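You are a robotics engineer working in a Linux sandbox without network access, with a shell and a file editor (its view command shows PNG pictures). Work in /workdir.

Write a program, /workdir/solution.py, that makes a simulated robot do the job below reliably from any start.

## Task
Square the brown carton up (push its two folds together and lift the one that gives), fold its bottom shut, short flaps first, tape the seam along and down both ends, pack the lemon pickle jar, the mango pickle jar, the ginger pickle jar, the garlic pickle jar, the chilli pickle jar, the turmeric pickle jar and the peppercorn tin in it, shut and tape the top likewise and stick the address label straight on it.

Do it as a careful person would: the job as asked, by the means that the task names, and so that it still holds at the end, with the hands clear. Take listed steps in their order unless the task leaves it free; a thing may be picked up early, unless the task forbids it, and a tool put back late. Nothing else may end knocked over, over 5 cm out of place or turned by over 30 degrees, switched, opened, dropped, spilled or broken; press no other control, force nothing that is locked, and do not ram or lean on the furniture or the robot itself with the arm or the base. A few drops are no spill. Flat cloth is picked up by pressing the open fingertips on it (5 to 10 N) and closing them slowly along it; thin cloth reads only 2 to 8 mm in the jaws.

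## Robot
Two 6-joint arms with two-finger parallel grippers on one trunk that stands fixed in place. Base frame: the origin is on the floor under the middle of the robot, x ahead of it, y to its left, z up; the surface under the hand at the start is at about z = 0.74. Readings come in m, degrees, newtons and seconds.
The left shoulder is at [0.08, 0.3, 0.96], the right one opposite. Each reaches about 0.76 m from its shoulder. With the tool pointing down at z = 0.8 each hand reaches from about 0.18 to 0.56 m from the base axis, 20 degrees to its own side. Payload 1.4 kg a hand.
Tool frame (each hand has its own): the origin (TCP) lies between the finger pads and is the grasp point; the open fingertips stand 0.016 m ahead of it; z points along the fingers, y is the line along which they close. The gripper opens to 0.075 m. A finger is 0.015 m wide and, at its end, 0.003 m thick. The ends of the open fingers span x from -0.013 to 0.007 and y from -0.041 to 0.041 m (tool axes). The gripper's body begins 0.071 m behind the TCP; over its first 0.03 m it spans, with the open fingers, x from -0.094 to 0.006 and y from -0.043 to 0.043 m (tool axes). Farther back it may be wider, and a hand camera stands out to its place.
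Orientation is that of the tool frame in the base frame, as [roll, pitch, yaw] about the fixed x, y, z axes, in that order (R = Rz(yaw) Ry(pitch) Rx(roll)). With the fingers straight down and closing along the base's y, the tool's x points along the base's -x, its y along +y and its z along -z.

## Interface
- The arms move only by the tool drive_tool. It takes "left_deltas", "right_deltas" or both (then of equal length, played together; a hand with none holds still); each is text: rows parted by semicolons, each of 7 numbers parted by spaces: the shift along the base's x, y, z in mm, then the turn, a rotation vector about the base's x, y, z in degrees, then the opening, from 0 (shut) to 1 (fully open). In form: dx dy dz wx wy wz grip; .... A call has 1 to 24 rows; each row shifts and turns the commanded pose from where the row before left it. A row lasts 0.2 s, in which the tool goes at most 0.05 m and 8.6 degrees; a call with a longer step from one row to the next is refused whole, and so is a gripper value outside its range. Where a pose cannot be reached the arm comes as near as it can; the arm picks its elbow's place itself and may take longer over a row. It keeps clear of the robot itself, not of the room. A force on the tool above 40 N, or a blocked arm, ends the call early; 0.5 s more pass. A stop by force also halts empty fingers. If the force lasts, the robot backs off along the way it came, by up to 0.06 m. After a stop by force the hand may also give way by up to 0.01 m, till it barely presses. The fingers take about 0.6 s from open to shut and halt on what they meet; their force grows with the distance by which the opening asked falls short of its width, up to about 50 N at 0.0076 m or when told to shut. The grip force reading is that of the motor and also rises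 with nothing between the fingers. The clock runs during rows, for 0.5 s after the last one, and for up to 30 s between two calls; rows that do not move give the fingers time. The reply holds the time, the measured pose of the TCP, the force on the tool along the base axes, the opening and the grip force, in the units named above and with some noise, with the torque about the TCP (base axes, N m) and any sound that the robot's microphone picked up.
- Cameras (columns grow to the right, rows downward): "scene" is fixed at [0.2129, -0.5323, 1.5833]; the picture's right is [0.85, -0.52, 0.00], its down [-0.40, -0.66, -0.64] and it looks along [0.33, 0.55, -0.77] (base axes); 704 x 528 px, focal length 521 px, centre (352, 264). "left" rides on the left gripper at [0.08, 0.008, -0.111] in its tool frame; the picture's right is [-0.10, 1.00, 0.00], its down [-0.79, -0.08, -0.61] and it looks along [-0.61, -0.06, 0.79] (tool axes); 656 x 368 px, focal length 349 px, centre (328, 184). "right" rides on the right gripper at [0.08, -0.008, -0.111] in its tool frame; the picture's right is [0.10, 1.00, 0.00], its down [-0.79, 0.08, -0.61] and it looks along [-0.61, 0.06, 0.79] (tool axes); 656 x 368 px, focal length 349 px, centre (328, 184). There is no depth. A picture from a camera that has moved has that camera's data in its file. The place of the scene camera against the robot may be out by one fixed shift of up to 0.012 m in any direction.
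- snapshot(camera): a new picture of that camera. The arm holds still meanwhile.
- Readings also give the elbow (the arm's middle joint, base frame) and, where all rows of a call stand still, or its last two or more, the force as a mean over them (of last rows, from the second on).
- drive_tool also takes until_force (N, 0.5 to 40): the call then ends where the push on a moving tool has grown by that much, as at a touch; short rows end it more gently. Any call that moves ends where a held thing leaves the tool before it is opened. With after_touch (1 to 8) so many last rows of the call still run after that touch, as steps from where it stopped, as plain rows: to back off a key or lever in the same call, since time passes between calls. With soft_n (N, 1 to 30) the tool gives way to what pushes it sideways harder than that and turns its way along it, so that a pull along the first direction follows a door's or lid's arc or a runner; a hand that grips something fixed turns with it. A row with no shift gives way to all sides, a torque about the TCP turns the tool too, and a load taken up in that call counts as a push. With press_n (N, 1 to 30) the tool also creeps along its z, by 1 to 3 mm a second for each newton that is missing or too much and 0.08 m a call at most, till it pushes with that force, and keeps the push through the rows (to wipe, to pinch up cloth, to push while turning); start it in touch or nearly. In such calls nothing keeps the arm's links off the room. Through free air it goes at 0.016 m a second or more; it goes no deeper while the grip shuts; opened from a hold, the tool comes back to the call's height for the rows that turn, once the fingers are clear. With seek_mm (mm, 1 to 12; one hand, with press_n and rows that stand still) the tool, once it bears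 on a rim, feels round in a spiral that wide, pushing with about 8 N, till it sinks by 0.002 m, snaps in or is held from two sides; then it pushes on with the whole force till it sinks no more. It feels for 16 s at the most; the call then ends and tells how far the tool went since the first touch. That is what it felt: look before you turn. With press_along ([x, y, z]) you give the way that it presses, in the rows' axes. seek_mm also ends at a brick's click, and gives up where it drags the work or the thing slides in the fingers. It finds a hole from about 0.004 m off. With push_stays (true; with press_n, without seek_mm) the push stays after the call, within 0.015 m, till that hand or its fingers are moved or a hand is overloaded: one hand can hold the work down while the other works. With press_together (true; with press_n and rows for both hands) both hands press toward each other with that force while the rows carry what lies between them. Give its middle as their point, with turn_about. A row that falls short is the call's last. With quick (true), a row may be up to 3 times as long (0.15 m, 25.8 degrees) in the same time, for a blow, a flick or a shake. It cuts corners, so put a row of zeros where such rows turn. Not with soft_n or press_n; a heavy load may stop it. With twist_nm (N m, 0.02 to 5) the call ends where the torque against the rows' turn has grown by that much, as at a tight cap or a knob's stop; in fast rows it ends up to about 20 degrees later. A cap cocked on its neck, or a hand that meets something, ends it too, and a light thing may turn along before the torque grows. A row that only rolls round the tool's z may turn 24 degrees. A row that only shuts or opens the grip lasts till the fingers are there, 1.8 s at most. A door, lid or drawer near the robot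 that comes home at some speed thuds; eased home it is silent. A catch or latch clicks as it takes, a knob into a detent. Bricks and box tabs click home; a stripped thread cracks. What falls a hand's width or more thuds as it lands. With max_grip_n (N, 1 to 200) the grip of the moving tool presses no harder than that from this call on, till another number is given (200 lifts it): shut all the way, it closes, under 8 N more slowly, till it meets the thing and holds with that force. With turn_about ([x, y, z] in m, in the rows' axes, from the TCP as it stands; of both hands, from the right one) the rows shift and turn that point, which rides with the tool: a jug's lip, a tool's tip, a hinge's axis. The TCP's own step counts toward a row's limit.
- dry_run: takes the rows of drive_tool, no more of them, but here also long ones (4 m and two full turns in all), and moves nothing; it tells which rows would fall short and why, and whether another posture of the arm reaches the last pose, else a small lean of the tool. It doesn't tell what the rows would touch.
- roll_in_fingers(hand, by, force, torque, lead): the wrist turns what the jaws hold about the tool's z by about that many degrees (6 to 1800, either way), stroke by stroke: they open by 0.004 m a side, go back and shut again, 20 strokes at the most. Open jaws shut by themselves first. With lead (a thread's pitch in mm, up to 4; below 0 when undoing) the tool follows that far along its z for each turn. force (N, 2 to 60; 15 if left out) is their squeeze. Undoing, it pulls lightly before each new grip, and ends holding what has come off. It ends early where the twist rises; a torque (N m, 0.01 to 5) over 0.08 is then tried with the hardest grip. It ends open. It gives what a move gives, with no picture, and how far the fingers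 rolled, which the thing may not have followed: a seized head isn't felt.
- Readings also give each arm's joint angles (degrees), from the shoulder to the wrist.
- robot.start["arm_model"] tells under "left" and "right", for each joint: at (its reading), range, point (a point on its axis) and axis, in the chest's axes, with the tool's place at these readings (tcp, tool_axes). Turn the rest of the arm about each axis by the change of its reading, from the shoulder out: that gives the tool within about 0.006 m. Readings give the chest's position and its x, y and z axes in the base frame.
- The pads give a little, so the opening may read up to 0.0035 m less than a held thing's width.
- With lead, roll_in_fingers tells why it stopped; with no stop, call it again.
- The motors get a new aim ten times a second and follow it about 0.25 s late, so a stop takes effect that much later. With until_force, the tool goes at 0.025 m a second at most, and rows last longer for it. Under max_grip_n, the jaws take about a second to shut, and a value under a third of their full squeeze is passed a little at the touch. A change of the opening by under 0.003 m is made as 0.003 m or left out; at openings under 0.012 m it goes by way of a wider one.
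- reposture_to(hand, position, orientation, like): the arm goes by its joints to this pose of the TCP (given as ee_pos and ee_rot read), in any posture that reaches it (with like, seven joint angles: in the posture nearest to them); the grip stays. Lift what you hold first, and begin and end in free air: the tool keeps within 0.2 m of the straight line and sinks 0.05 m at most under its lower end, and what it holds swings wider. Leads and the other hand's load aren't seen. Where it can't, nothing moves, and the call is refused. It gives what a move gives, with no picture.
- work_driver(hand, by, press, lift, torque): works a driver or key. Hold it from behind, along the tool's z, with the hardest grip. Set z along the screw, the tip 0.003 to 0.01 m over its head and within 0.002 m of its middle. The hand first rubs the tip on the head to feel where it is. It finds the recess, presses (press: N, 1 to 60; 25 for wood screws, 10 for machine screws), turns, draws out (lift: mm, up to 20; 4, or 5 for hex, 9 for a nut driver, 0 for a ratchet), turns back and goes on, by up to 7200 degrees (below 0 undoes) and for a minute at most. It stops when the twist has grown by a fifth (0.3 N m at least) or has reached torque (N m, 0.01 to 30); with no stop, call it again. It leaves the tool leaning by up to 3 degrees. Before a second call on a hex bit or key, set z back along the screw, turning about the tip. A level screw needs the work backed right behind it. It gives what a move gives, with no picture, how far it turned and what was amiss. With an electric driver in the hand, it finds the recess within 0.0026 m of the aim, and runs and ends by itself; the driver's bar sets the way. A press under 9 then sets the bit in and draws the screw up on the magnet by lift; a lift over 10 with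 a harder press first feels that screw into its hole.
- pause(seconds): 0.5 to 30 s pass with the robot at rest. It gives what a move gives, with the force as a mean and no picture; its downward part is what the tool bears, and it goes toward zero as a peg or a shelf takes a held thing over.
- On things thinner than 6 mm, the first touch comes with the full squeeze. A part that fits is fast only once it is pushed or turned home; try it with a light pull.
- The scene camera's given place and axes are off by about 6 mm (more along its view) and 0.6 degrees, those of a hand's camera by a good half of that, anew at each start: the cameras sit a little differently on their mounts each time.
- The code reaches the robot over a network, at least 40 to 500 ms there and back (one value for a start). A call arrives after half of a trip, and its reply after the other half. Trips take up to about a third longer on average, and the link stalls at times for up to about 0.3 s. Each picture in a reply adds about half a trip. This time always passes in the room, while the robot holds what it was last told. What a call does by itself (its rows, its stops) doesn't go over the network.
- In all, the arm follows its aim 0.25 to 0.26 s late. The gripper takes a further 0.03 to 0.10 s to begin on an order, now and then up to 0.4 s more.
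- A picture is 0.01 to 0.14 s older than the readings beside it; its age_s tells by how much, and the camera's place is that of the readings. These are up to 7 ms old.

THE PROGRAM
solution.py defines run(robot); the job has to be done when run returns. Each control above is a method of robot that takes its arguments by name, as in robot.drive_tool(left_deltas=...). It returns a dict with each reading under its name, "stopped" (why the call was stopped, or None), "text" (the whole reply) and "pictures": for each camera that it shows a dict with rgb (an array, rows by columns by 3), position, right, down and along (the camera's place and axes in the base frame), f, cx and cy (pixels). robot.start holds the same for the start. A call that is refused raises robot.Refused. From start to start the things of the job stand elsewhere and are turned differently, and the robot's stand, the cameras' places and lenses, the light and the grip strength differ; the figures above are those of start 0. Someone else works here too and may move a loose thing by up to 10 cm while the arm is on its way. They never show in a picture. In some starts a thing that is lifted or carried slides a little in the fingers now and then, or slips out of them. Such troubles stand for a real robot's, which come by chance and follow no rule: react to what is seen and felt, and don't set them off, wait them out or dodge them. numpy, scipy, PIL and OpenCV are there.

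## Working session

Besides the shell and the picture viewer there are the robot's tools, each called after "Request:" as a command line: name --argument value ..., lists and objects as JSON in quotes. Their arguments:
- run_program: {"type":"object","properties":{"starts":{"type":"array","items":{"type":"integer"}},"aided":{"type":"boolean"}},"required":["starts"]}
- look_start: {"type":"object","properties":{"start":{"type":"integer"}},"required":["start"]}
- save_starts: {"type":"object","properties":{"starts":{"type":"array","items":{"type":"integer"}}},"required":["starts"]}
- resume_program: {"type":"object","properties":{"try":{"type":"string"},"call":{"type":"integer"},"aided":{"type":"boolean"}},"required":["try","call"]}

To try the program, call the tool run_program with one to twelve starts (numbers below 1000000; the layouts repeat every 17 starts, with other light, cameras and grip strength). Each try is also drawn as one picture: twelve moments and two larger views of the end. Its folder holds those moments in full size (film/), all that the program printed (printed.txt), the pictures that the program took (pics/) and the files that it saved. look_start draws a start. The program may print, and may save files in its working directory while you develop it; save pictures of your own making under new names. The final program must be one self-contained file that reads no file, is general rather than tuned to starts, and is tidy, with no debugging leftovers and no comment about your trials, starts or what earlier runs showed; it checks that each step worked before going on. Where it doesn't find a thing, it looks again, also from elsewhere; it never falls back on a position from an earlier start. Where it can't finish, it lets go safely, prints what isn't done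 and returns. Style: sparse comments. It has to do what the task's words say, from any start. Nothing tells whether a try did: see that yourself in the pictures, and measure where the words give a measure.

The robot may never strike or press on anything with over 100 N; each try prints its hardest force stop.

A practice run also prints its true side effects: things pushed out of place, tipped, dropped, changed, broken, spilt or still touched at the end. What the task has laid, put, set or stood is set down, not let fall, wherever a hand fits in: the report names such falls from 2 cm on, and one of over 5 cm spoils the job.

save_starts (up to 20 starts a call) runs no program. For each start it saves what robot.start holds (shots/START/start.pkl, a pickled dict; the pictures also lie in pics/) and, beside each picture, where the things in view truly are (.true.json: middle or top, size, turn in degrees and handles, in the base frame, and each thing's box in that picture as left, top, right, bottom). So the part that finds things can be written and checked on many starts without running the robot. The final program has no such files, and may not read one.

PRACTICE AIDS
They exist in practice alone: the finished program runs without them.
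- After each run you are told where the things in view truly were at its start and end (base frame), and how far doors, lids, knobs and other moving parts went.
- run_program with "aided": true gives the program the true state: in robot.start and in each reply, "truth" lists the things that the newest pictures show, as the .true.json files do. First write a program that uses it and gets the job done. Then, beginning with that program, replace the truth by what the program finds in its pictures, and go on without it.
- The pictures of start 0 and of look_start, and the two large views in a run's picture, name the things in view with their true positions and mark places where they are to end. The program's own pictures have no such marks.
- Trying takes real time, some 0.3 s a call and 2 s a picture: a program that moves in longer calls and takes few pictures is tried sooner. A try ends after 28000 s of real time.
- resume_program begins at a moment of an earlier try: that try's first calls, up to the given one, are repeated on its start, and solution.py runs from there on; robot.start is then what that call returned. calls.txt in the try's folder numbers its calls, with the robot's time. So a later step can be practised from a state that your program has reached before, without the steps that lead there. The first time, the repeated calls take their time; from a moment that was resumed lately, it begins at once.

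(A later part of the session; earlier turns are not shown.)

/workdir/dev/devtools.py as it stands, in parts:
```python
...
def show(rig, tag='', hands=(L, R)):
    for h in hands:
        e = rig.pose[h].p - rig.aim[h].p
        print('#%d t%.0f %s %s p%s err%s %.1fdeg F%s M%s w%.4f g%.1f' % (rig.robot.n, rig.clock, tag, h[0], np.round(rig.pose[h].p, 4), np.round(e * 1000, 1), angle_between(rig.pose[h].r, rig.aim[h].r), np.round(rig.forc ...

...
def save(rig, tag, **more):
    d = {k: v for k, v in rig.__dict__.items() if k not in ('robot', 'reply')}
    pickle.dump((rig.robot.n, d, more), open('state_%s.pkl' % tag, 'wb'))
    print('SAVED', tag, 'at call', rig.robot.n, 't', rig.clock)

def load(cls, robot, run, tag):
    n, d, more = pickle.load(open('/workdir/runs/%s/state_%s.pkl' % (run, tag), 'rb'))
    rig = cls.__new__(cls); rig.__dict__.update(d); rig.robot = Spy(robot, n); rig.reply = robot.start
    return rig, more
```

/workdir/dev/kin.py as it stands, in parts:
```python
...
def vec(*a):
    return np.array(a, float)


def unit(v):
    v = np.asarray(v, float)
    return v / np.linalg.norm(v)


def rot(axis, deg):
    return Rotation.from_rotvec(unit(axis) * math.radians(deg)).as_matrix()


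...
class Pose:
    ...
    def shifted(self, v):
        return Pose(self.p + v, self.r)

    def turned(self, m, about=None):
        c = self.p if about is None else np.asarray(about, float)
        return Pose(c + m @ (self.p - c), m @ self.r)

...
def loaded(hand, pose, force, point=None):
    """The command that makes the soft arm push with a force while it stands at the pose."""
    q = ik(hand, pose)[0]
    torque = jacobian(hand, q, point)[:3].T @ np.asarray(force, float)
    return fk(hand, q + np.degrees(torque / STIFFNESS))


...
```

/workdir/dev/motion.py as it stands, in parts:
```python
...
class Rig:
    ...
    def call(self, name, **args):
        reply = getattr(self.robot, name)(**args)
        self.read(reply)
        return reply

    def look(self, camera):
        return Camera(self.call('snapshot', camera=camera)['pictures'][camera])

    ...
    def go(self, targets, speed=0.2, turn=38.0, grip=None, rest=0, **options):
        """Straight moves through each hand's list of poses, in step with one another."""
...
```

Request:
resume_program --try "015_start6" --call 24 --aided true

```text
start 6: the program ran to its end; ended at 61 s after 21 calls; force stops 0; side effects: pc mango on the floor; pc carton back is still touched; pc mango was dropped, not set down; picture: runs/016_start6/film.png
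truly, at the start (base frame, m): brown carton middle [0.435, 0.03, 0.742], turned -90.0 degrees; lemon pickle jar middle [0.26, 0.24, 0.775], turned -124.0 degrees; brown carton inside top [0.393, 0.03, 0.823], turned -90.0 degrees; mango pickle jar middle [0.376, 0.186, 0.775], turned -51.0 degrees; ginger pickle jar middle [0.609, 0.344, 0.775], turned -44.0 degrees; garlic pickle jar middle [0.402, 0.403, 0.775], turned 85.0 degrees; chilli pickle jar middle [0.565, 0.22, 0.775], turned 149.0 degrees; turmeric pickle jar middle [0.604, 0.131, 0.775], turned -24.0 degrees; peppercorn tin middle [0.643, 0.263, 0.766], turned 78.0 degrees; address label middle [0.65, -0.31, 0.815], turned -90.0 degrees; brown carton back bottom flap middle [0.346, -0.13, 0.751], turned to 0.0 degrees (shut 90.0, open 0.0); brown carton front bottom flap middle [0.346, 0.03, 0.742], turned to 0.0 degrees (shut 90.0, open 0.0); brown carton left bottom flap middle [0.35, 0.06, 0.748], turned to 0.0 degrees (shut 90.0, open 0.0); brown carton right bottom flap middle [0.35, -0.16, 0.745], turned to -0.0 degrees (shut 90.0, open 0.0); brown carton back wall middle [0.435, -0.13, 0.751], turned to 178.0 degrees (shut 90.0, open 0.0); brown carton left wall middle [0.435, 0.06, 0.748], turned to 2.0 degrees (shut 90.0, open 0.0)
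truly, at the end (base frame, m): brown carton middle [0.435, 0.035, 0.742], turned -93.0 degrees; brown carton inside top [0.393, 0.037, 0.823], turned -93.0 degrees; mango pickle jar middle [0.23, 0.473, 0.025], turned -90.0 degrees; ginger pickle jar middle [0.609, 0.344, 0.775], turned -44.0 degrees; chilli pickle jar middle [0.565, 0.22, 0.775], turned 149.0 degrees; peppercorn tin middle [0.643, 0.263, 0.766], turned 78.0 degrees; address label middle [0.65, -0.31, 0.815], turned -90.0 degrees; brown carton left wall middle [0.438, 0.098, 0.809], turned to 52.7 degrees (shut 90.0, open 0.0); brown carton back wall middle [0.429, -0.062, 0.873], turned to 127.3 degrees (shut 90.0, open 0.0); brown carton right wall middle [0.426, -0.125, 0.806], turned to 52.7 degrees (shut 90.0, open 0.0); brown carton left bottom flap middle [0.353, 0.103, 0.809], turned to 0.0 degrees (shut 90.0, open 0.0); brown carton back top flap middle [0.518, -0.067, 0.873], turned to 0.0 degrees (shut 90.0, open 0.0); brown carton left top flap middle [0.523, 0.093, 0.809], turned to 0.0 degrees (shut 90.0, open 0.0); brown carton right top flap middle [0.51, -0.129, 0.806], turned to -0.0 degrees (shut 90.0, open 0.0); brown carton back bottom flap middle [0.34, -0.057, 0.873], turned to 0.0 degrees (shut 90.0, open 0.0); brown carton right bottom flap middle [0.341, -0.12, 0.806], turned to -0.0 degrees (shut 90.0, open 0.0)
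truly, parts that move: brown carton back bottom flap turns from 90 (shut) to 0 (open) degrees: 0 at the start, 0 to 0 on the way, 0 at the end; brown carton front bottom flap turns from 90 (shut) to 0 (open) degrees: 0 at the start, 0 to 0 on the way, 0 at the end; brown carton left bottom flap turns from 90 (shut) to 0 (open) degrees: 0 at the start, 0 to 0 on the way, 0 at the end; brown carton right bottom flap turns from 90 (shut) to 0 (open) degrees: -0 at the start, -0 to -0 on the way, -0 at the end; brown carton back wall turns from 90 (shut) to 0 (open) degrees: 178 at the start, 76.5 to 178 on the way, 127.3 at the end; brown carton left wall turns from 90 (shut) to 0 (open) degrees: 2 at the start, 2 to 103.5 on the way, 52.7 at the end; brown carton left top flap turns from 90 (shut) to 0 (open) degrees: 0 at the start, 0 to 0 on the way, 0 at the end; brown carton front top flap turns from 90 (shut) to 0 (open) degrees: 0 at the start, 0 to 0 on the way, 0 at the end
#25 t37 th45 F8 l p[0.4326 0.1535 0.7597] err[ 8.3 24.9 -2.4] 4.5deg F[-1.2  6.6  2.1] M[-0.03  0.03  0.02] w0.0000 g44.3
#25 t37 th45 F8 r p[ 0.425  -0.1596  0.8798] err[ -0.2 -24.6 -10.7] 5.1deg F[ 1.2 -5.8  0.5] M[-0.27 -0.04 -0.01] w0.0750 g0.2
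 C[0.435, 0.035, 0.742] yaw-93.0 tilt0 left_wall=42.6 back_wall=137.4 right_wall=42.6 left_bottom=0.0 left_top=0.0 right
#28 t39 th60 F5 l p[0.4333 0.1555 0.7594] err[ 7.3 13.8  3.8] 3.2deg F[-1.3  2.8  3.5] M[0.16 0.09 0.07] w0.0000 g44.8
#28 t39 th60 F5 r p[ 0.4262 -0.1305  0.9049] err[ -1.1 -17.   -7.7] 3.1deg F[ 0.  -4.5  0.6] M[-0.14 -0.02  0.03] w0.0750 g0.1
 C[0.435, 0.035, 0.742] yaw-93.0 tilt0 left_wall=56.5 back_wall=123.5 right_wall=56.5 left_bottom=0.0 left_top=0.0 back_
#31 t43 th80 F4 l p[0.4337 0.1574 0.7591] err[ 7.1 10.   6.9] 2.0deg F[-1.4  2.   4.7] M[0.14 0.09 0.03] w0.0000 g44.6
#31 t43 th80 F4 r p[ 0.4274 -0.0738  0.9304] err[-0.4 -7.6  1.2] 1.2deg F[-6.  -3.5 -0.8] M[ 0.   -0.02  0.04] w0.0750 g0.0
 C[0.435, 0.035, 0.743] yaw-93.0 tilt0 left_wall=78.6 back_wall=101.4 left_bottom=0.0 right_wall=78.6 left_top=0.0 back_
SAVED 80 at call 34 t 42.6
#35 t46 th105 F4 l p[0.4339 0.1589 0.7588] err[7.1 8.9 8.9] 1.8deg F[-2.4  2.9  5.1] M[ 0.09  0.05 -0.03] w0.0000 g44.9
#35 t46 th105 F4 r p[ 0.4268 -0.0041  0.9324] err[-0.5 -4.8  9.5] 0.6deg F[-2.8 -2.9  0.7] M[ 0.02 -0.02  0.04] w0.0750 g0.0
 C[0.434, 0.035, 0.743] yaw-93.0 tilt1 left_wall=103.5 back_wall=76.5 left_bottom=0.0 right_wall=103.5 back_bottom=0.0 b
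SAVED 105 at call 38 t 46.4
#39 t50 th80 F0 l p[0.4348 0.1599 0.7585] err[ 6.1  1.  13.1] 1.5deg F[-2.2  0.5  4.8] M[ 0.08 -0.04  0.02] w0.0000 g44.6
#39 t50 th80 F0 r p[ 0.4313 -0.0757  0.9306] err[-0.1  0.9 -1.3] 0.9deg F[4.5 1.2 1.9] M[ 0.    0.03 -0.05] w0.0750 g0.1
 C[0.434, 0.035, 0.743] yaw-93.0 tilt0 left_wall=78.4 back_wall=101.6 left_bottom=0.0 right_wall=78.4 left_top=0.0 back_
#41 t53 th55 F0 l p[0.4348 0.1599 0.7585] err[ 6.1  1.  13.1] 1.5deg F[-2.1  0.5  5.1] M[ 0.06 -0.01 -0.02] w0.0000 g44.4
#41 t53 th55 F0 r p[ 0.4303 -0.141   0.901 ] err[-1.1 -0.5 -4.4] 1.6deg F[4.6 1.2 0.2] M[-0.08  0.03 -0.02] w0.0750 g0.1
 C[0.435, 0.035, 0.742] yaw-93.0 tilt0 left_wall=52.8 back_wall=127.2 right_wall=52.8 left_bottom=0.0 back_top=0.0 left_
released  C[0.435, 0.035, 0.742] yaw-93.0 tilt0 left_wall=52.7 back_wall=127.3 right_wall=52.7 left_bottom=0.0 back_top=0.0 left_top=0.0 right_top=-0.0 back_bottom=0.0 right_botto
```

```bash
cd /workdir; cat > solution.py <<'E'
import sys; sys.path.insert(0,'/workdir/dev')
from motion import *
from devtools import *
def ang(g,tag):
    g.look('scene'); s=g.robot.seen
    print(tag,[(n[13:],t['now']) for n,t in s.items() if 'wall' in n][:1], s.get('brown carton',{}).get('centre'), s.get('brown carton',{}).get('tilt'))
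def run(robot):
    g,m=load(Rig,robot,'016_start6','105'); p=m['p']
    tipl=p[L]@vec(-0.003,0,0.016)
    def at(th,F,lean):
        t=math.radians(th)
        d=unit(vec(0,0.22+0.16*math.cos(t),-0.16*math.sin(t)))
        pl=p[L].turned(rot(X,35-lean),tipl)
        pr=p[R].shifted((0,0.16*(1-math.cos(t)),0.16*math.sin(t)))
        return loaded(L,pl,(0,-F*d[1],-3)),loaded(R,pr,F*d)
    def arc(a,b,F,la,lb):
        n=max(2,int(abs(b-a)/4))
        w=[at(a+(b-a)*(i+1)/n,F,la+(lb-la)*(i+1)/n) for i in range(n)]
        g.go({L:[x[0] for x in w],R:[x[1] for x in w]},rest=3,speed=0.12); show(g,'th%d F%d'%(b,F),[R]); ang(g,'th%d'%b)
    arc(105,35,0,50,50); arc(35,20,0,50,50); arc(20,8,0,50,50)
    g.call('pause',seconds=5); ang(g,'rest')
E
```

```text
(no output)
```

Request:
resume_program --try "016_start6" --call 38 --aided true

```text
start 6: the program ran to its end; ended at 64 s after 8 calls; force stops 0; side effects: pc mango on the floor; pc carton is still touched; pc carton back is still touched; pc mango was dropped, not set down; picture: runs/017_start6/film.png
truly, at the start (base frame, m): brown carton middle [0.435, 0.03, 0.742], turned -90.0 degrees; lemon pickle jar middle [0.26, 0.24, 0.775], turned -124.0 degrees; brown carton inside top [0.393, 0.03, 0.823], turned -90.0 degrees; mango pickle jar middle [0.376, 0.186, 0.775], turned -51.0 degrees; ginger pickle jar middle [0.609, 0.344, 0.775], turned -44.0 degrees; garlic pickle jar middle [0.402, 0.403, 0.775], turned 85.0 degrees; chilli pickle jar middle [0.565, 0.22, 0.775], turned 149.0 degrees; turmeric pickle jar middle [0.604, 0.131, 0.775], turned -24.0 degrees; peppercorn tin middle [0.643, 0.263, 0.766], turned 78.0 degrees; address label middle [0.65, -0.31, 0.815], turned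 -90.0 degrees; brown carton back bottom flap middle [0.346, -0.13, 0.751], turned to 0.0 degrees (shut 90.0, open 0.0); brown carton front bottom flap middle [0.346, 0.03, 0.742], turned to 0.0 degrees (shut 90.0, open 0.0); brown carton left bottom flap middle [0.35, 0.06, 0.748], turned to 0.0 degrees (shut 90.0, open 0.0); brown carton right bottom flap middle [0.35, -0.16, 0.745], turned to -0.0 degrees (shut 90.0, open 0.0); brown carton back wall middle [0.435, -0.13, 0.751], turned to 178.0 degrees (shut 90.0, open 0.0); brown carton left wall middle [0.435, 0.06, 0.748], turned to 2.0 degrees (shut 90.0, open 0.0)
truly, at the end (base frame, m): brown carton middle [0.434, 0.035, 0.742], turned -93.0 degrees; lemon pickle jar middle [0.26, 0.24, 0.775], turned -124.0 degrees; mango pickle jar middle [0.23, 0.473, 0.025], turned -90.0 degrees; ginger pickle jar middle [0.609, 0.344, 0.775], turned -44.0 degrees; garlic pickle jar middle [0.402, 0.403, 0.775], turned 85.0 degrees; chilli pickle jar middle [0.565, 0.22, 0.775], turned 149.0 degrees; turmeric pickle jar middle [0.604, 0.131, 0.775], turned -24.0 degrees; peppercorn tin middle [0.643, 0.263, 0.766], turned 78.0 degrees; address label middle [0.65, -0.31, 0.815], turned -90.0 degrees; brown carton right wall middle [0.424, -0.149, 0.773], turned to 22.8 degrees (shut 90.0, open 0.0); brown carton left wall middle [0.436, 0.072, 0.777], turned to 22.8 degrees (shut 90.0, open 0.0); brown carton back wall middle [0.426, -0.112, 0.808], turned to 157.2 degrees (shut 90.0, open 0.0); brown carton right top flap middle [0.509, -0.153, 0.773], turned to -0.0 degrees (shut 90.0, open 0.0); brown carton left bottom flap middle [0.351, 0.077, 0.777], turned to 0.0 degrees (shut 90.0, open 0.0); brown carton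 right bottom flap middle [0.34, -0.144, 0.773], turned to -0.0 degrees (shut 90.0, open 0.0); brown carton back top flap middle [0.515, -0.116, 0.808], turned to 0.0 degrees (shut 90.0, open 0.0)
truly, parts that move: brown carton back bottom flap turns from 90 (shut) to 0 (open) degrees: 0 at the start, 0 to 0 on the way, 0 at the end; brown carton front bottom flap turns from 90 (shut) to 0 (open) degrees: 0 at the start, 0 to 0 on the way, 0 at the end; brown carton left bottom flap turns from 90 (shut) to 0 (open) degrees: 0 at the start, 0 to 0 on the way, 0 at the end; brown carton right bottom flap turns from 90 (shut) to 0 (open) degrees: -0 at the start, -0 to -0 on the way, -0 at the end; brown carton back wall turns from 90 (shut) to 0 (open) degrees: 178 at the start, 76.5 to 178 on the way, 157.2 at the end; brown carton left wall turns from 90 (shut) to 0 (open) degrees: 2 at the start, 2 to 103.5 on the way, 22.8 at the end; brown carton right wall turns from 90 (shut) to 0 (open) degrees: 28 at the start, 22.8 to 103.5 on the way, 22.8 at the end; brown carton right top flap turns from 90 (shut) to 0 (open) degrees: -0 at the start, -0 to -0 on the way, -0 at the end
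#39 t52 th35 F0 r p[ 0.4328 -0.1802  0.8703] err[ 1.4 -0.4  4.2] 0.8deg F[0.5 0.5 1.1] M[-0.05  0.05 -0.03] w0.0750 g0.1
th35 [('left wall', 43.6)] [0.434, 0.035, 0.742] 0
#41 t55 th20 F0 r p[ 0.4344 -0.2002  0.8364] err[ 3.  -1.1  7.4] 1.1deg F[0.2 0.1 2.1] M[-0.06  0.08 -0.01] w0.0750 g0.1
th20 [('right wall', 35.9)] [0.434, 0.035, 0.742] 0
#43 t57 th8 F0 r p[ 0.436  -0.2088  0.8048] err[ 4.6 -1.6  8.2] 1.2deg F[-0.5  0.3  2.1] M[-0.05  0.06 -0.06] w0.0750 g0.0
th8 [('right wall', 23.0)] [0.434, 0.036, 0.742] 0
rest [('right wall', 22.8)] [0.434, 0.035, 0.742] 0
```

```bash
cd /workdir; cat >> dev/devtools.py <<'E'

def ang(g, tag, cam='scene'):
    g.look(cam); s = g.robot.seen
    w = [t['now'] if 'back' not in n else round(180 - t['now'], 1) for n, t in s.items() if 'wall' in n][:1]
    c = s.get('brown carton', {})
    print(tag, 'walls', w, c.get('centre'), c.get('yaw'), c.get('tilt'), ' '.join('%s=%s' % (n.split()[2][0] + n.split()[3][0], t['now']) for n, t in sorted(s.items()) if 'flap' in n))
E
cat > solution.py <<'E'
import sys; sys.path.insert(0,'/workdir/dev')
from motion import *
from devtools import *
def run(robot):
    g,m=load(Rig,robot,'016_start6','80'); p=m['p']
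    tipr=p[R]@vec(-0.003,-0.0375,0.016)
    def at(th,lean,press):
        t=math.radians(th); r=0.16
        return p[R].turned(rot(X,lean-25),tipr).shifted((0,r*(1-math.cos(t)),r*math.sin(t)-press))
    def arc(a,b,la,lb,press):
        n=max(2,int(abs(b-a)/4))
        g.go({R:[at(a+(b-a)*(i+1)/n,la+(lb-la)*(i+1)/n,press) for i in range(n)]},rest=2,speed=0.12); show(g,'th%d'%b,[R]); ang(g,'th%d'%b)
    arc(80,100,25,5,0.006); g.look(R)
    g.go({L:[g.aim[L].shifted((0,0.03,0.12)),g.aim[L].shifted((-0.05,0.12,0.22))]})
    ang(g,'left off')
    arc(100,125,5,5,0.006); arc(125,145,5,5,0.004); g.look(R)
    save(g,'145',p=p)
    arc(145,100,5,5,-0.005)
    g.go({R:g.aim[R].shifted((0,-0.08,0.06))}); ang(g,'free')
    g.call('pause',seconds=10); ang(g,'rest')
E
```

```text
(no output)
```

Request:
resume_program --try "016_start6" --call 34 --aided true

```text
start 6: the program crashed; ended at 50 s after 5 calls; force stops 0; side effects: pc mango on the floor; pc carton right is still touched; pc carton back is still touched; pc mango was dropped, not set down; picture: runs/018_start6/film.png
truly, at the start (base frame, m): brown carton middle [0.435, 0.03, 0.742], turned -90.0 degrees; lemon pickle jar middle [0.26, 0.24, 0.775], turned -124.0 degrees; brown carton inside top [0.393, 0.03, 0.823], turned -90.0 degrees; mango pickle jar middle [0.376, 0.186, 0.775], turned -51.0 degrees; ginger pickle jar middle [0.609, 0.344, 0.775], turned -44.0 degrees; garlic pickle jar middle [0.402, 0.403, 0.775], turned 85.0 degrees; chilli pickle jar middle [0.565, 0.22, 0.775], turned 149.0 degrees; turmeric pickle jar middle [0.604, 0.131, 0.775], turned -24.0 degrees; peppercorn tin middle [0.643, 0.263, 0.766], turned 78.0 degrees; address label middle [0.65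, -0.31, 0.815], turned -90.0 degrees; brown carton back bottom flap middle [0.346, -0.13, 0.751], turned to 0.0 degrees (shut 90.0, open 0.0); brown carton front bottom flap middle [0.346, 0.03, 0.742], turned to 0.0 degrees (shut 90.0, open 0.0); brown carton left bottom flap middle [0.35, 0.06, 0.748], turned to 0.0 degrees (shut 90.0, open 0.0); brown carton right bottom flap middle [0.35, -0.16, 0.745], turned to -0.0 degrees (shut 90.0, open 0.0); brown carton back wall middle [0.435, -0.13, 0.751], turned to 178.0 degrees (shut 90.0, open 0.0); brown carton left wall middle [0.435, 0.06, 0.748], turned to 2.0 degrees (shut 90.0, open 0.0)
truly, at the end (base frame, m): brown carton middle [0.434, 0.039, 0.742], turned -90.0 degrees; mango pickle jar middle [0.23, 0.473, 0.025], turned -90.0 degrees; ginger pickle jar middle [0.609, 0.344, 0.775], turned -44.0 degrees; chilli pickle jar middle [0.565, 0.22, 0.775], turned 149.0 degrees; address label middle [0.65, -0.31, 0.815], turned -90.0 degrees; brown carton back wall middle [0.434, 0.048, 0.905], turned to 87.1 degrees (shut 90.0, open 0.0); brown carton right wall middle [0.434, -0.068, 0.824], turned to 92.9 degrees (shut 90.0, open 0.0); brown carton back bottom flap middle [0.345, 0.048, 0.905], turned to 0.0 degrees (shut 90.0, open 0.0); brown carton back top flap middle [0.523, 0.047, 0.905], turned to 0.0 degrees (shut 90.0, open 0.0); brown carton right bottom flap middle [0.349, -0.068, 0.823], turned to -0.0 degrees (shut 90.0, open 0.0); brown carton right top flap middle [0.519, -0.069, 0.823], turned to -0.0 degrees (shut 90.0, open 0.0); brown carton left bottom flap middle [0.35, 0.156, 0.823], turned to 0.0 degrees (shut 90.0, open 0.0); brown carton left wall middle [0.435, 0.155, 0.823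], turned to 92.9 degrees (shut 90.0, open 0.0); brown carton front bottom flap middle [0.345, 0.04, 0.742], turned to 0.0 degrees (shut 90.0, open 0.0); brown carton left top flap middle [0.52, 0.155, 0.823], turned to 0.0 degrees (shut 90.0, open 0.0); carton leaflet middle [0.784, 0.03, 0.873], turned -90.0 degrees
truly, parts that move: brown carton back bottom flap turns from 90 (shut) to 0 (open) degrees: 0 at the start, 0 to 0 on the way, 0 at the end; brown carton front bottom flap turns from 90 (shut) to 0 (open) degrees: 0 at the start, 0 to 0 on the way, 0 at the end; brown carton left bottom flap turns from 90 (shut) to 0 (open) degrees: 0 at the start, 0 to 0 on the way, 0 at the end; brown carton right bottom flap turns from 90 (shut) to 0 (open) degrees: -0 at the start, -0 to -0 on the way, -0 at the end; brown carton back wall turns from 90 (shut) to 0 (open) degrees: 178 at the start, 84.8 to 178 on the way, 87.1 at the end; brown carton left wall turns from 90 (shut) to 0 (open) degrees: 2 at the start, 2 to 95.2 on the way, 92.9 at the end; brown carton right wall turns from 90 (shut) to 0 (open) degrees: 28 at the start, 28 to 95.2 on the way, 92.9 at the end; brown carton right top flap turns from 90 (shut) to 0 (open) degrees: -0 at the start, -0 to -0 on the way, -0 at the end
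#35 t46 th100 r p[ 0.4324 -0.0183  0.9234] err[ 1.  -6.1  8.6] 0.8deg F[-6.7 -5.5 -0.1] M[ 0.01 -0.05  0.06] w0.0750 g0.1
th100 walls [95.2] [0.436, 0.034, 0.743] -92.0 1 bb=0.0 bt=0.0 lb=0.0 lt=0.0 rb=-0.0
left off walls [92.9] [0.434, 0.039, 0.742] -90.0 0 bb=0.0 bt=0.0 fb=0.0 lb=0.0 lt=0.0 rb=-0.0 rt=-0.0
Traceback (most recent call last):
  File "solution.py", line 16, in run
    arc(100,125,5,5,0.006); arc(125,145,5,5,0.004); g.look(R)
    ~~~^^^^^^^^^^^^^^^^^^^
  File "solution.py", line 12, in arc
    g.go({R:[at(a+(b-a)*(i+1)/n,la+(lb-la)*(i+1)/n,press) for i in range(n)]},rest=2,speed=0.12); show(g,'th%d'%b,[R]); ang(g,'th%d'%b)
    ~~~~^^^^^^^^^^^^^^^^^^^^^^^^^^^^^^^^^^^^^^^^^^^^^^^^^^^^^^^^^^^^^^^^^^^^^^^^^^^^^^^^^^^^^^^^
  File "/workdir/dev/motion.py", line 121, in go
    return self.play(paths, **options)
           ~~~~~~~~~^^^^^^^^^^^^^^^^^^
  File "/workdir/dev/motion.py", line 70, in play
    raise Trouble('the %s hand cannot reach %s %s' % (h, pose, np.round(q)))
motion.Trouble: the right hand cannot reach Pose([ 0.4314 -0.0008  0.9123], z[ 0.014  0.092 -0.996] x[-1.    -0.001 -0.014]) [34. 63. 25. 89.  4. 35.]
```

```bash
cd /workdir; cat > solution.py <<'E'
import sys; sys.path.insert(0,'/workdir/dev')
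from motion import *
from devtools import *
def run(robot):
    g,m=load(Rig,robot,'016_start6','80'); p=m['p']
    tipr=p[R]@vec(-0.003,-0.0375,0.016)
    def at(th,lean,press):
        t=math.radians(th); r=0.16
        return p[R].turned(rot(Y,-25*(25-lean)/20)@rot(X,lean-25),tipr).shifted((0,r*(1-math.cos(t)),r*math.sin(t)-press))
    def arc(a,b,la,lb,press):
        n=max(2,int(abs(b-a)/4))
        g.go({R:[at(a+(b-a)*(i+1)/n,la+(lb-la)*(i+1)/n,press) for i in range(n)]},rest=2,speed=0.12); show(g,'th%d'%b,[R]); ang(g,'th%d'%b)
    arc(80,100,25,5,0.006); g.look(R)
    g.go({L:[g.aim[L].shifted((0,0.03,0.12)),g.aim[L].shifted((-0.05,0.12,0.22))]})
    ang(g,'left off')
    save(g,'100',p=p)
    arc(100,125,5,5,0.006); arc(125,145,5,5,0.004); g.look(R)
    save(g,'145',p=p)
    arc(145,100,5,5,-0.005)
    g.go({R:g.aim[R].shifted((0,-0.1,0.04))}); ang(g,'free')
    g.call('pause',seconds=10); ang(g,'rest')
E
```

```text
(no output)
```

Request:
resume_program --try "016_start6" --call 34 --aided true

```text
start 6: the program ran to its end; ended at 73 s after 16 calls; force stops 0; side effects: pc mango on the floor; pc mango was dropped, not set down; picture: runs/019_start6/film.png
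truly, at the start (base frame, m): brown carton middle [0.435, 0.03, 0.742], turned -90.0 degrees; lemon pickle jar middle [0.26, 0.24, 0.775], turned -124.0 degrees; brown carton inside top [0.393, 0.03, 0.823], turned -90.0 degrees; mango pickle jar middle [0.376, 0.186, 0.775], turned -51.0 degrees; ginger pickle jar middle [0.609, 0.344, 0.775], turned -44.0 degrees; garlic pickle jar middle [0.402, 0.403, 0.775], turned 85.0 degrees; chilli pickle jar middle [0.565, 0.22, 0.775], turned 149.0 degrees; turmeric pickle jar middle [0.604, 0.131, 0.775], turned -24.0 degrees; peppercorn tin middle [0.643, 0.263, 0.766], turned 78.0 degrees; address label middle [0.65, -0.31, 0.815], turned -90.0 degrees; brown carton back bottom flap middle [0.346, -0.13, 0.751], turned to 0.0 degrees (shut 90.0, open 0.0); brown carton front bottom flap middle [0.346, 0.03, 0.742], turned to 0.0 degrees (shut 90.0, open 0.0); brown carton left bottom flap middle [0.35, 0.06, 0.748], turned to 0.0 degrees (shut 90.0, open 0.0); brown carton right bottom flap middle [0.35, -0.16, 0.745], turned to -0.0 degrees (shut 90.0, open 0.0); brown carton back wall middle [0.435, -0.13, 0.751], turned to 178.0 degrees (shut 90.0, open 0.0); brown carton left wall middle [0.435, 0.06, 0.748], turned to 2.0 degrees (shut 90.0, open 0.0)
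truly, at the end (base frame, m): brown carton middle [0.425, 0.025, 0.742], turned -93.0 degrees; lemon pickle jar middle [0.26, 0.24, 0.775], turned -124.0 degrees; mango pickle jar middle [0.23, 0.473, 0.025], turned -90.0 degrees; garlic pickle jar middle [0.402, 0.403, 0.775], turned 85.0 degrees; address label middle [0.65, -0.31, 0.815], turned -90.0 degrees; brown carton right wall middle [0.419, -0.094, 0.823], turned to 85.1 degrees (shut 90.0, open 0.0); brown carton back wall middle [0.425, 0.011, 0.905], turned to 94.9 degrees (shut 90.0, open 0.0); brown carton right top flap middle [0.504, -0.098, 0.823], turned to -0.0 degrees (shut 90.0, open 0.0); brown carton back top flap middle [0.513, 0.007, 0.905], turned to -0.8 degrees (shut 90.0, open 0.0); brown carton right bottom flap middle [0.334, -0.089, 0.823], turned to -0.0 degrees (shut 90.0, open 0.0); brown carton back bottom flap middle [0.336, 0.016, 0.905], turned to 0.0 degrees (shut 90.0, open 0.0); brown carton left bottom flap middle [0.346, 0.134, 0.824], turned to 0.0 degrees (shut 90.0, open 0.0); brown carton left wall middle [0.431, 0.13, 0.824], turned to 85.1 degrees (shut 90.0, open 0.0); brown carton left top flap middle [0.515, 0.124, 0.823], turned to 1.3 degrees (shut 90.0, open 0.0); brown carton front bottom flap middle [0.337, 0.029, 0.742], turned to 0.4 degrees (shut 90.0, open 0.0); red tape gun middle [0.433, -0.371, 0.769], turned 0.0 degrees
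truly, parts that move: brown carton back bottom flap turns from 90 (shut) to 0 (open) degrees: 0 at the start, 0 to 0 on the way, 0 at the end; brown carton front bottom flap turns from 90 (shut) to 0 (open) degrees: 0 at the start, 0 to 0.4 on the way, 0.4 at the end; brown carton left bottom flap turns from 90 (shut) to 0 (open) degrees: 0 at the start, 0 to 0 on the way, 0 at the end; brown carton right bottom flap turns from 90 (shut) to 0 (open) degrees: -0 at the start, -0 to -0 on the way, -0 at the end; brown carton back wall turns from 90 (shut) to 0 (open) degrees: 178 at the start, 45 to 178 on the way, 94.9 at the end; brown carton left wall turns from 90 (shut) to 0 (open) degrees: 2 at the start, 2 to 135 on the way, 85.1 at the end; brown carton right wall turns from 90 (shut) to 0 (open) degrees: 78.6 at the start, 78.6 to 135 on the way, 85.1 at the end; brown carton left top flap turns from 90 (shut) to 0 (open) degrees: 0 at the start, 0 to 1.3 on the way, 1.3 at the end
#35 t46 th100 r p[ 0.4217 -0.0166  0.9282] err[-1.8 -4.4 16.6] 0.4deg F[0.9 1.6 8.4] M[-0.32  0.18 -0.03] w0.0750 g0.1
th100 walls [95.7] [0.435, 0.034, 0.743] -93.0 1 bb=0.0 bt=0.0 lb=0.0 lt=0.0 rb=-0.0 rt=-0.0
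left off walls [95.9] [0.432, 0.033, 0.742] -91.0 0 bb=0.0 bt=0.0 fb=0.0 lb=0.0 rb=-0.0 rt=-0.0
SAVED 100 at call 39 t 49.4
#40 t52 th125 r p[0.4261 0.0588 0.904 ] err[ 2.6  7.  19. ] 3.1deg F[-3.3 -3.1  2.5] M[-0.11  0.08  0.06] w0.0750 g0.0
th125 walls [125.4] [0.432, 0.033, 0.742] -91.0 0 bb=0.0 bt=0.0 rb=-0.0 rt=-0.0
#42 t55 th145 r p[0.4397 0.0791 0.8841] err[ 16.2 -12.   36.3] 4.4deg F[-4.9 -9.2  8.1] M[-0.28  0.04  0.01] w0.0750 g0.1
th145 walls [135.0] [0.431, 0.027, 0.742] -92.0 0 bb=0.0 bt=-0.8 rb=-0.0 rt=-0.0
SAVED 145 at call 44 t 54.9
#45 t59 th100 r p[ 0.4262 -0.0056  0.9269] err[2.7 6.6 4.3] 1.4deg F[3.3 4.  3.7] M[-0.15  0.04 -0.04] w0.0750 g0.0
th100 walls [103.5] [0.425, 0.025, 0.742] -93.0 0 bb=0.0 bt=-0.8 lb=0.0 rb=-0.0 rt=-0.0
free walls [85.2] [0.425, 0.025, 0.742] -93.0 0 bb=0.0 bt=-0.8 fb=0.4 lb=0.0 lt=1.3 rb=-0.0 rt=-0.0
rest walls [85.1] [0.425, 0.025, 0.742] -93.0 0 bb=0.0 bt=-0.8 fb=0.4 lb=0.0 lt=1.3 rb=-0.0 rt=-0.0
```

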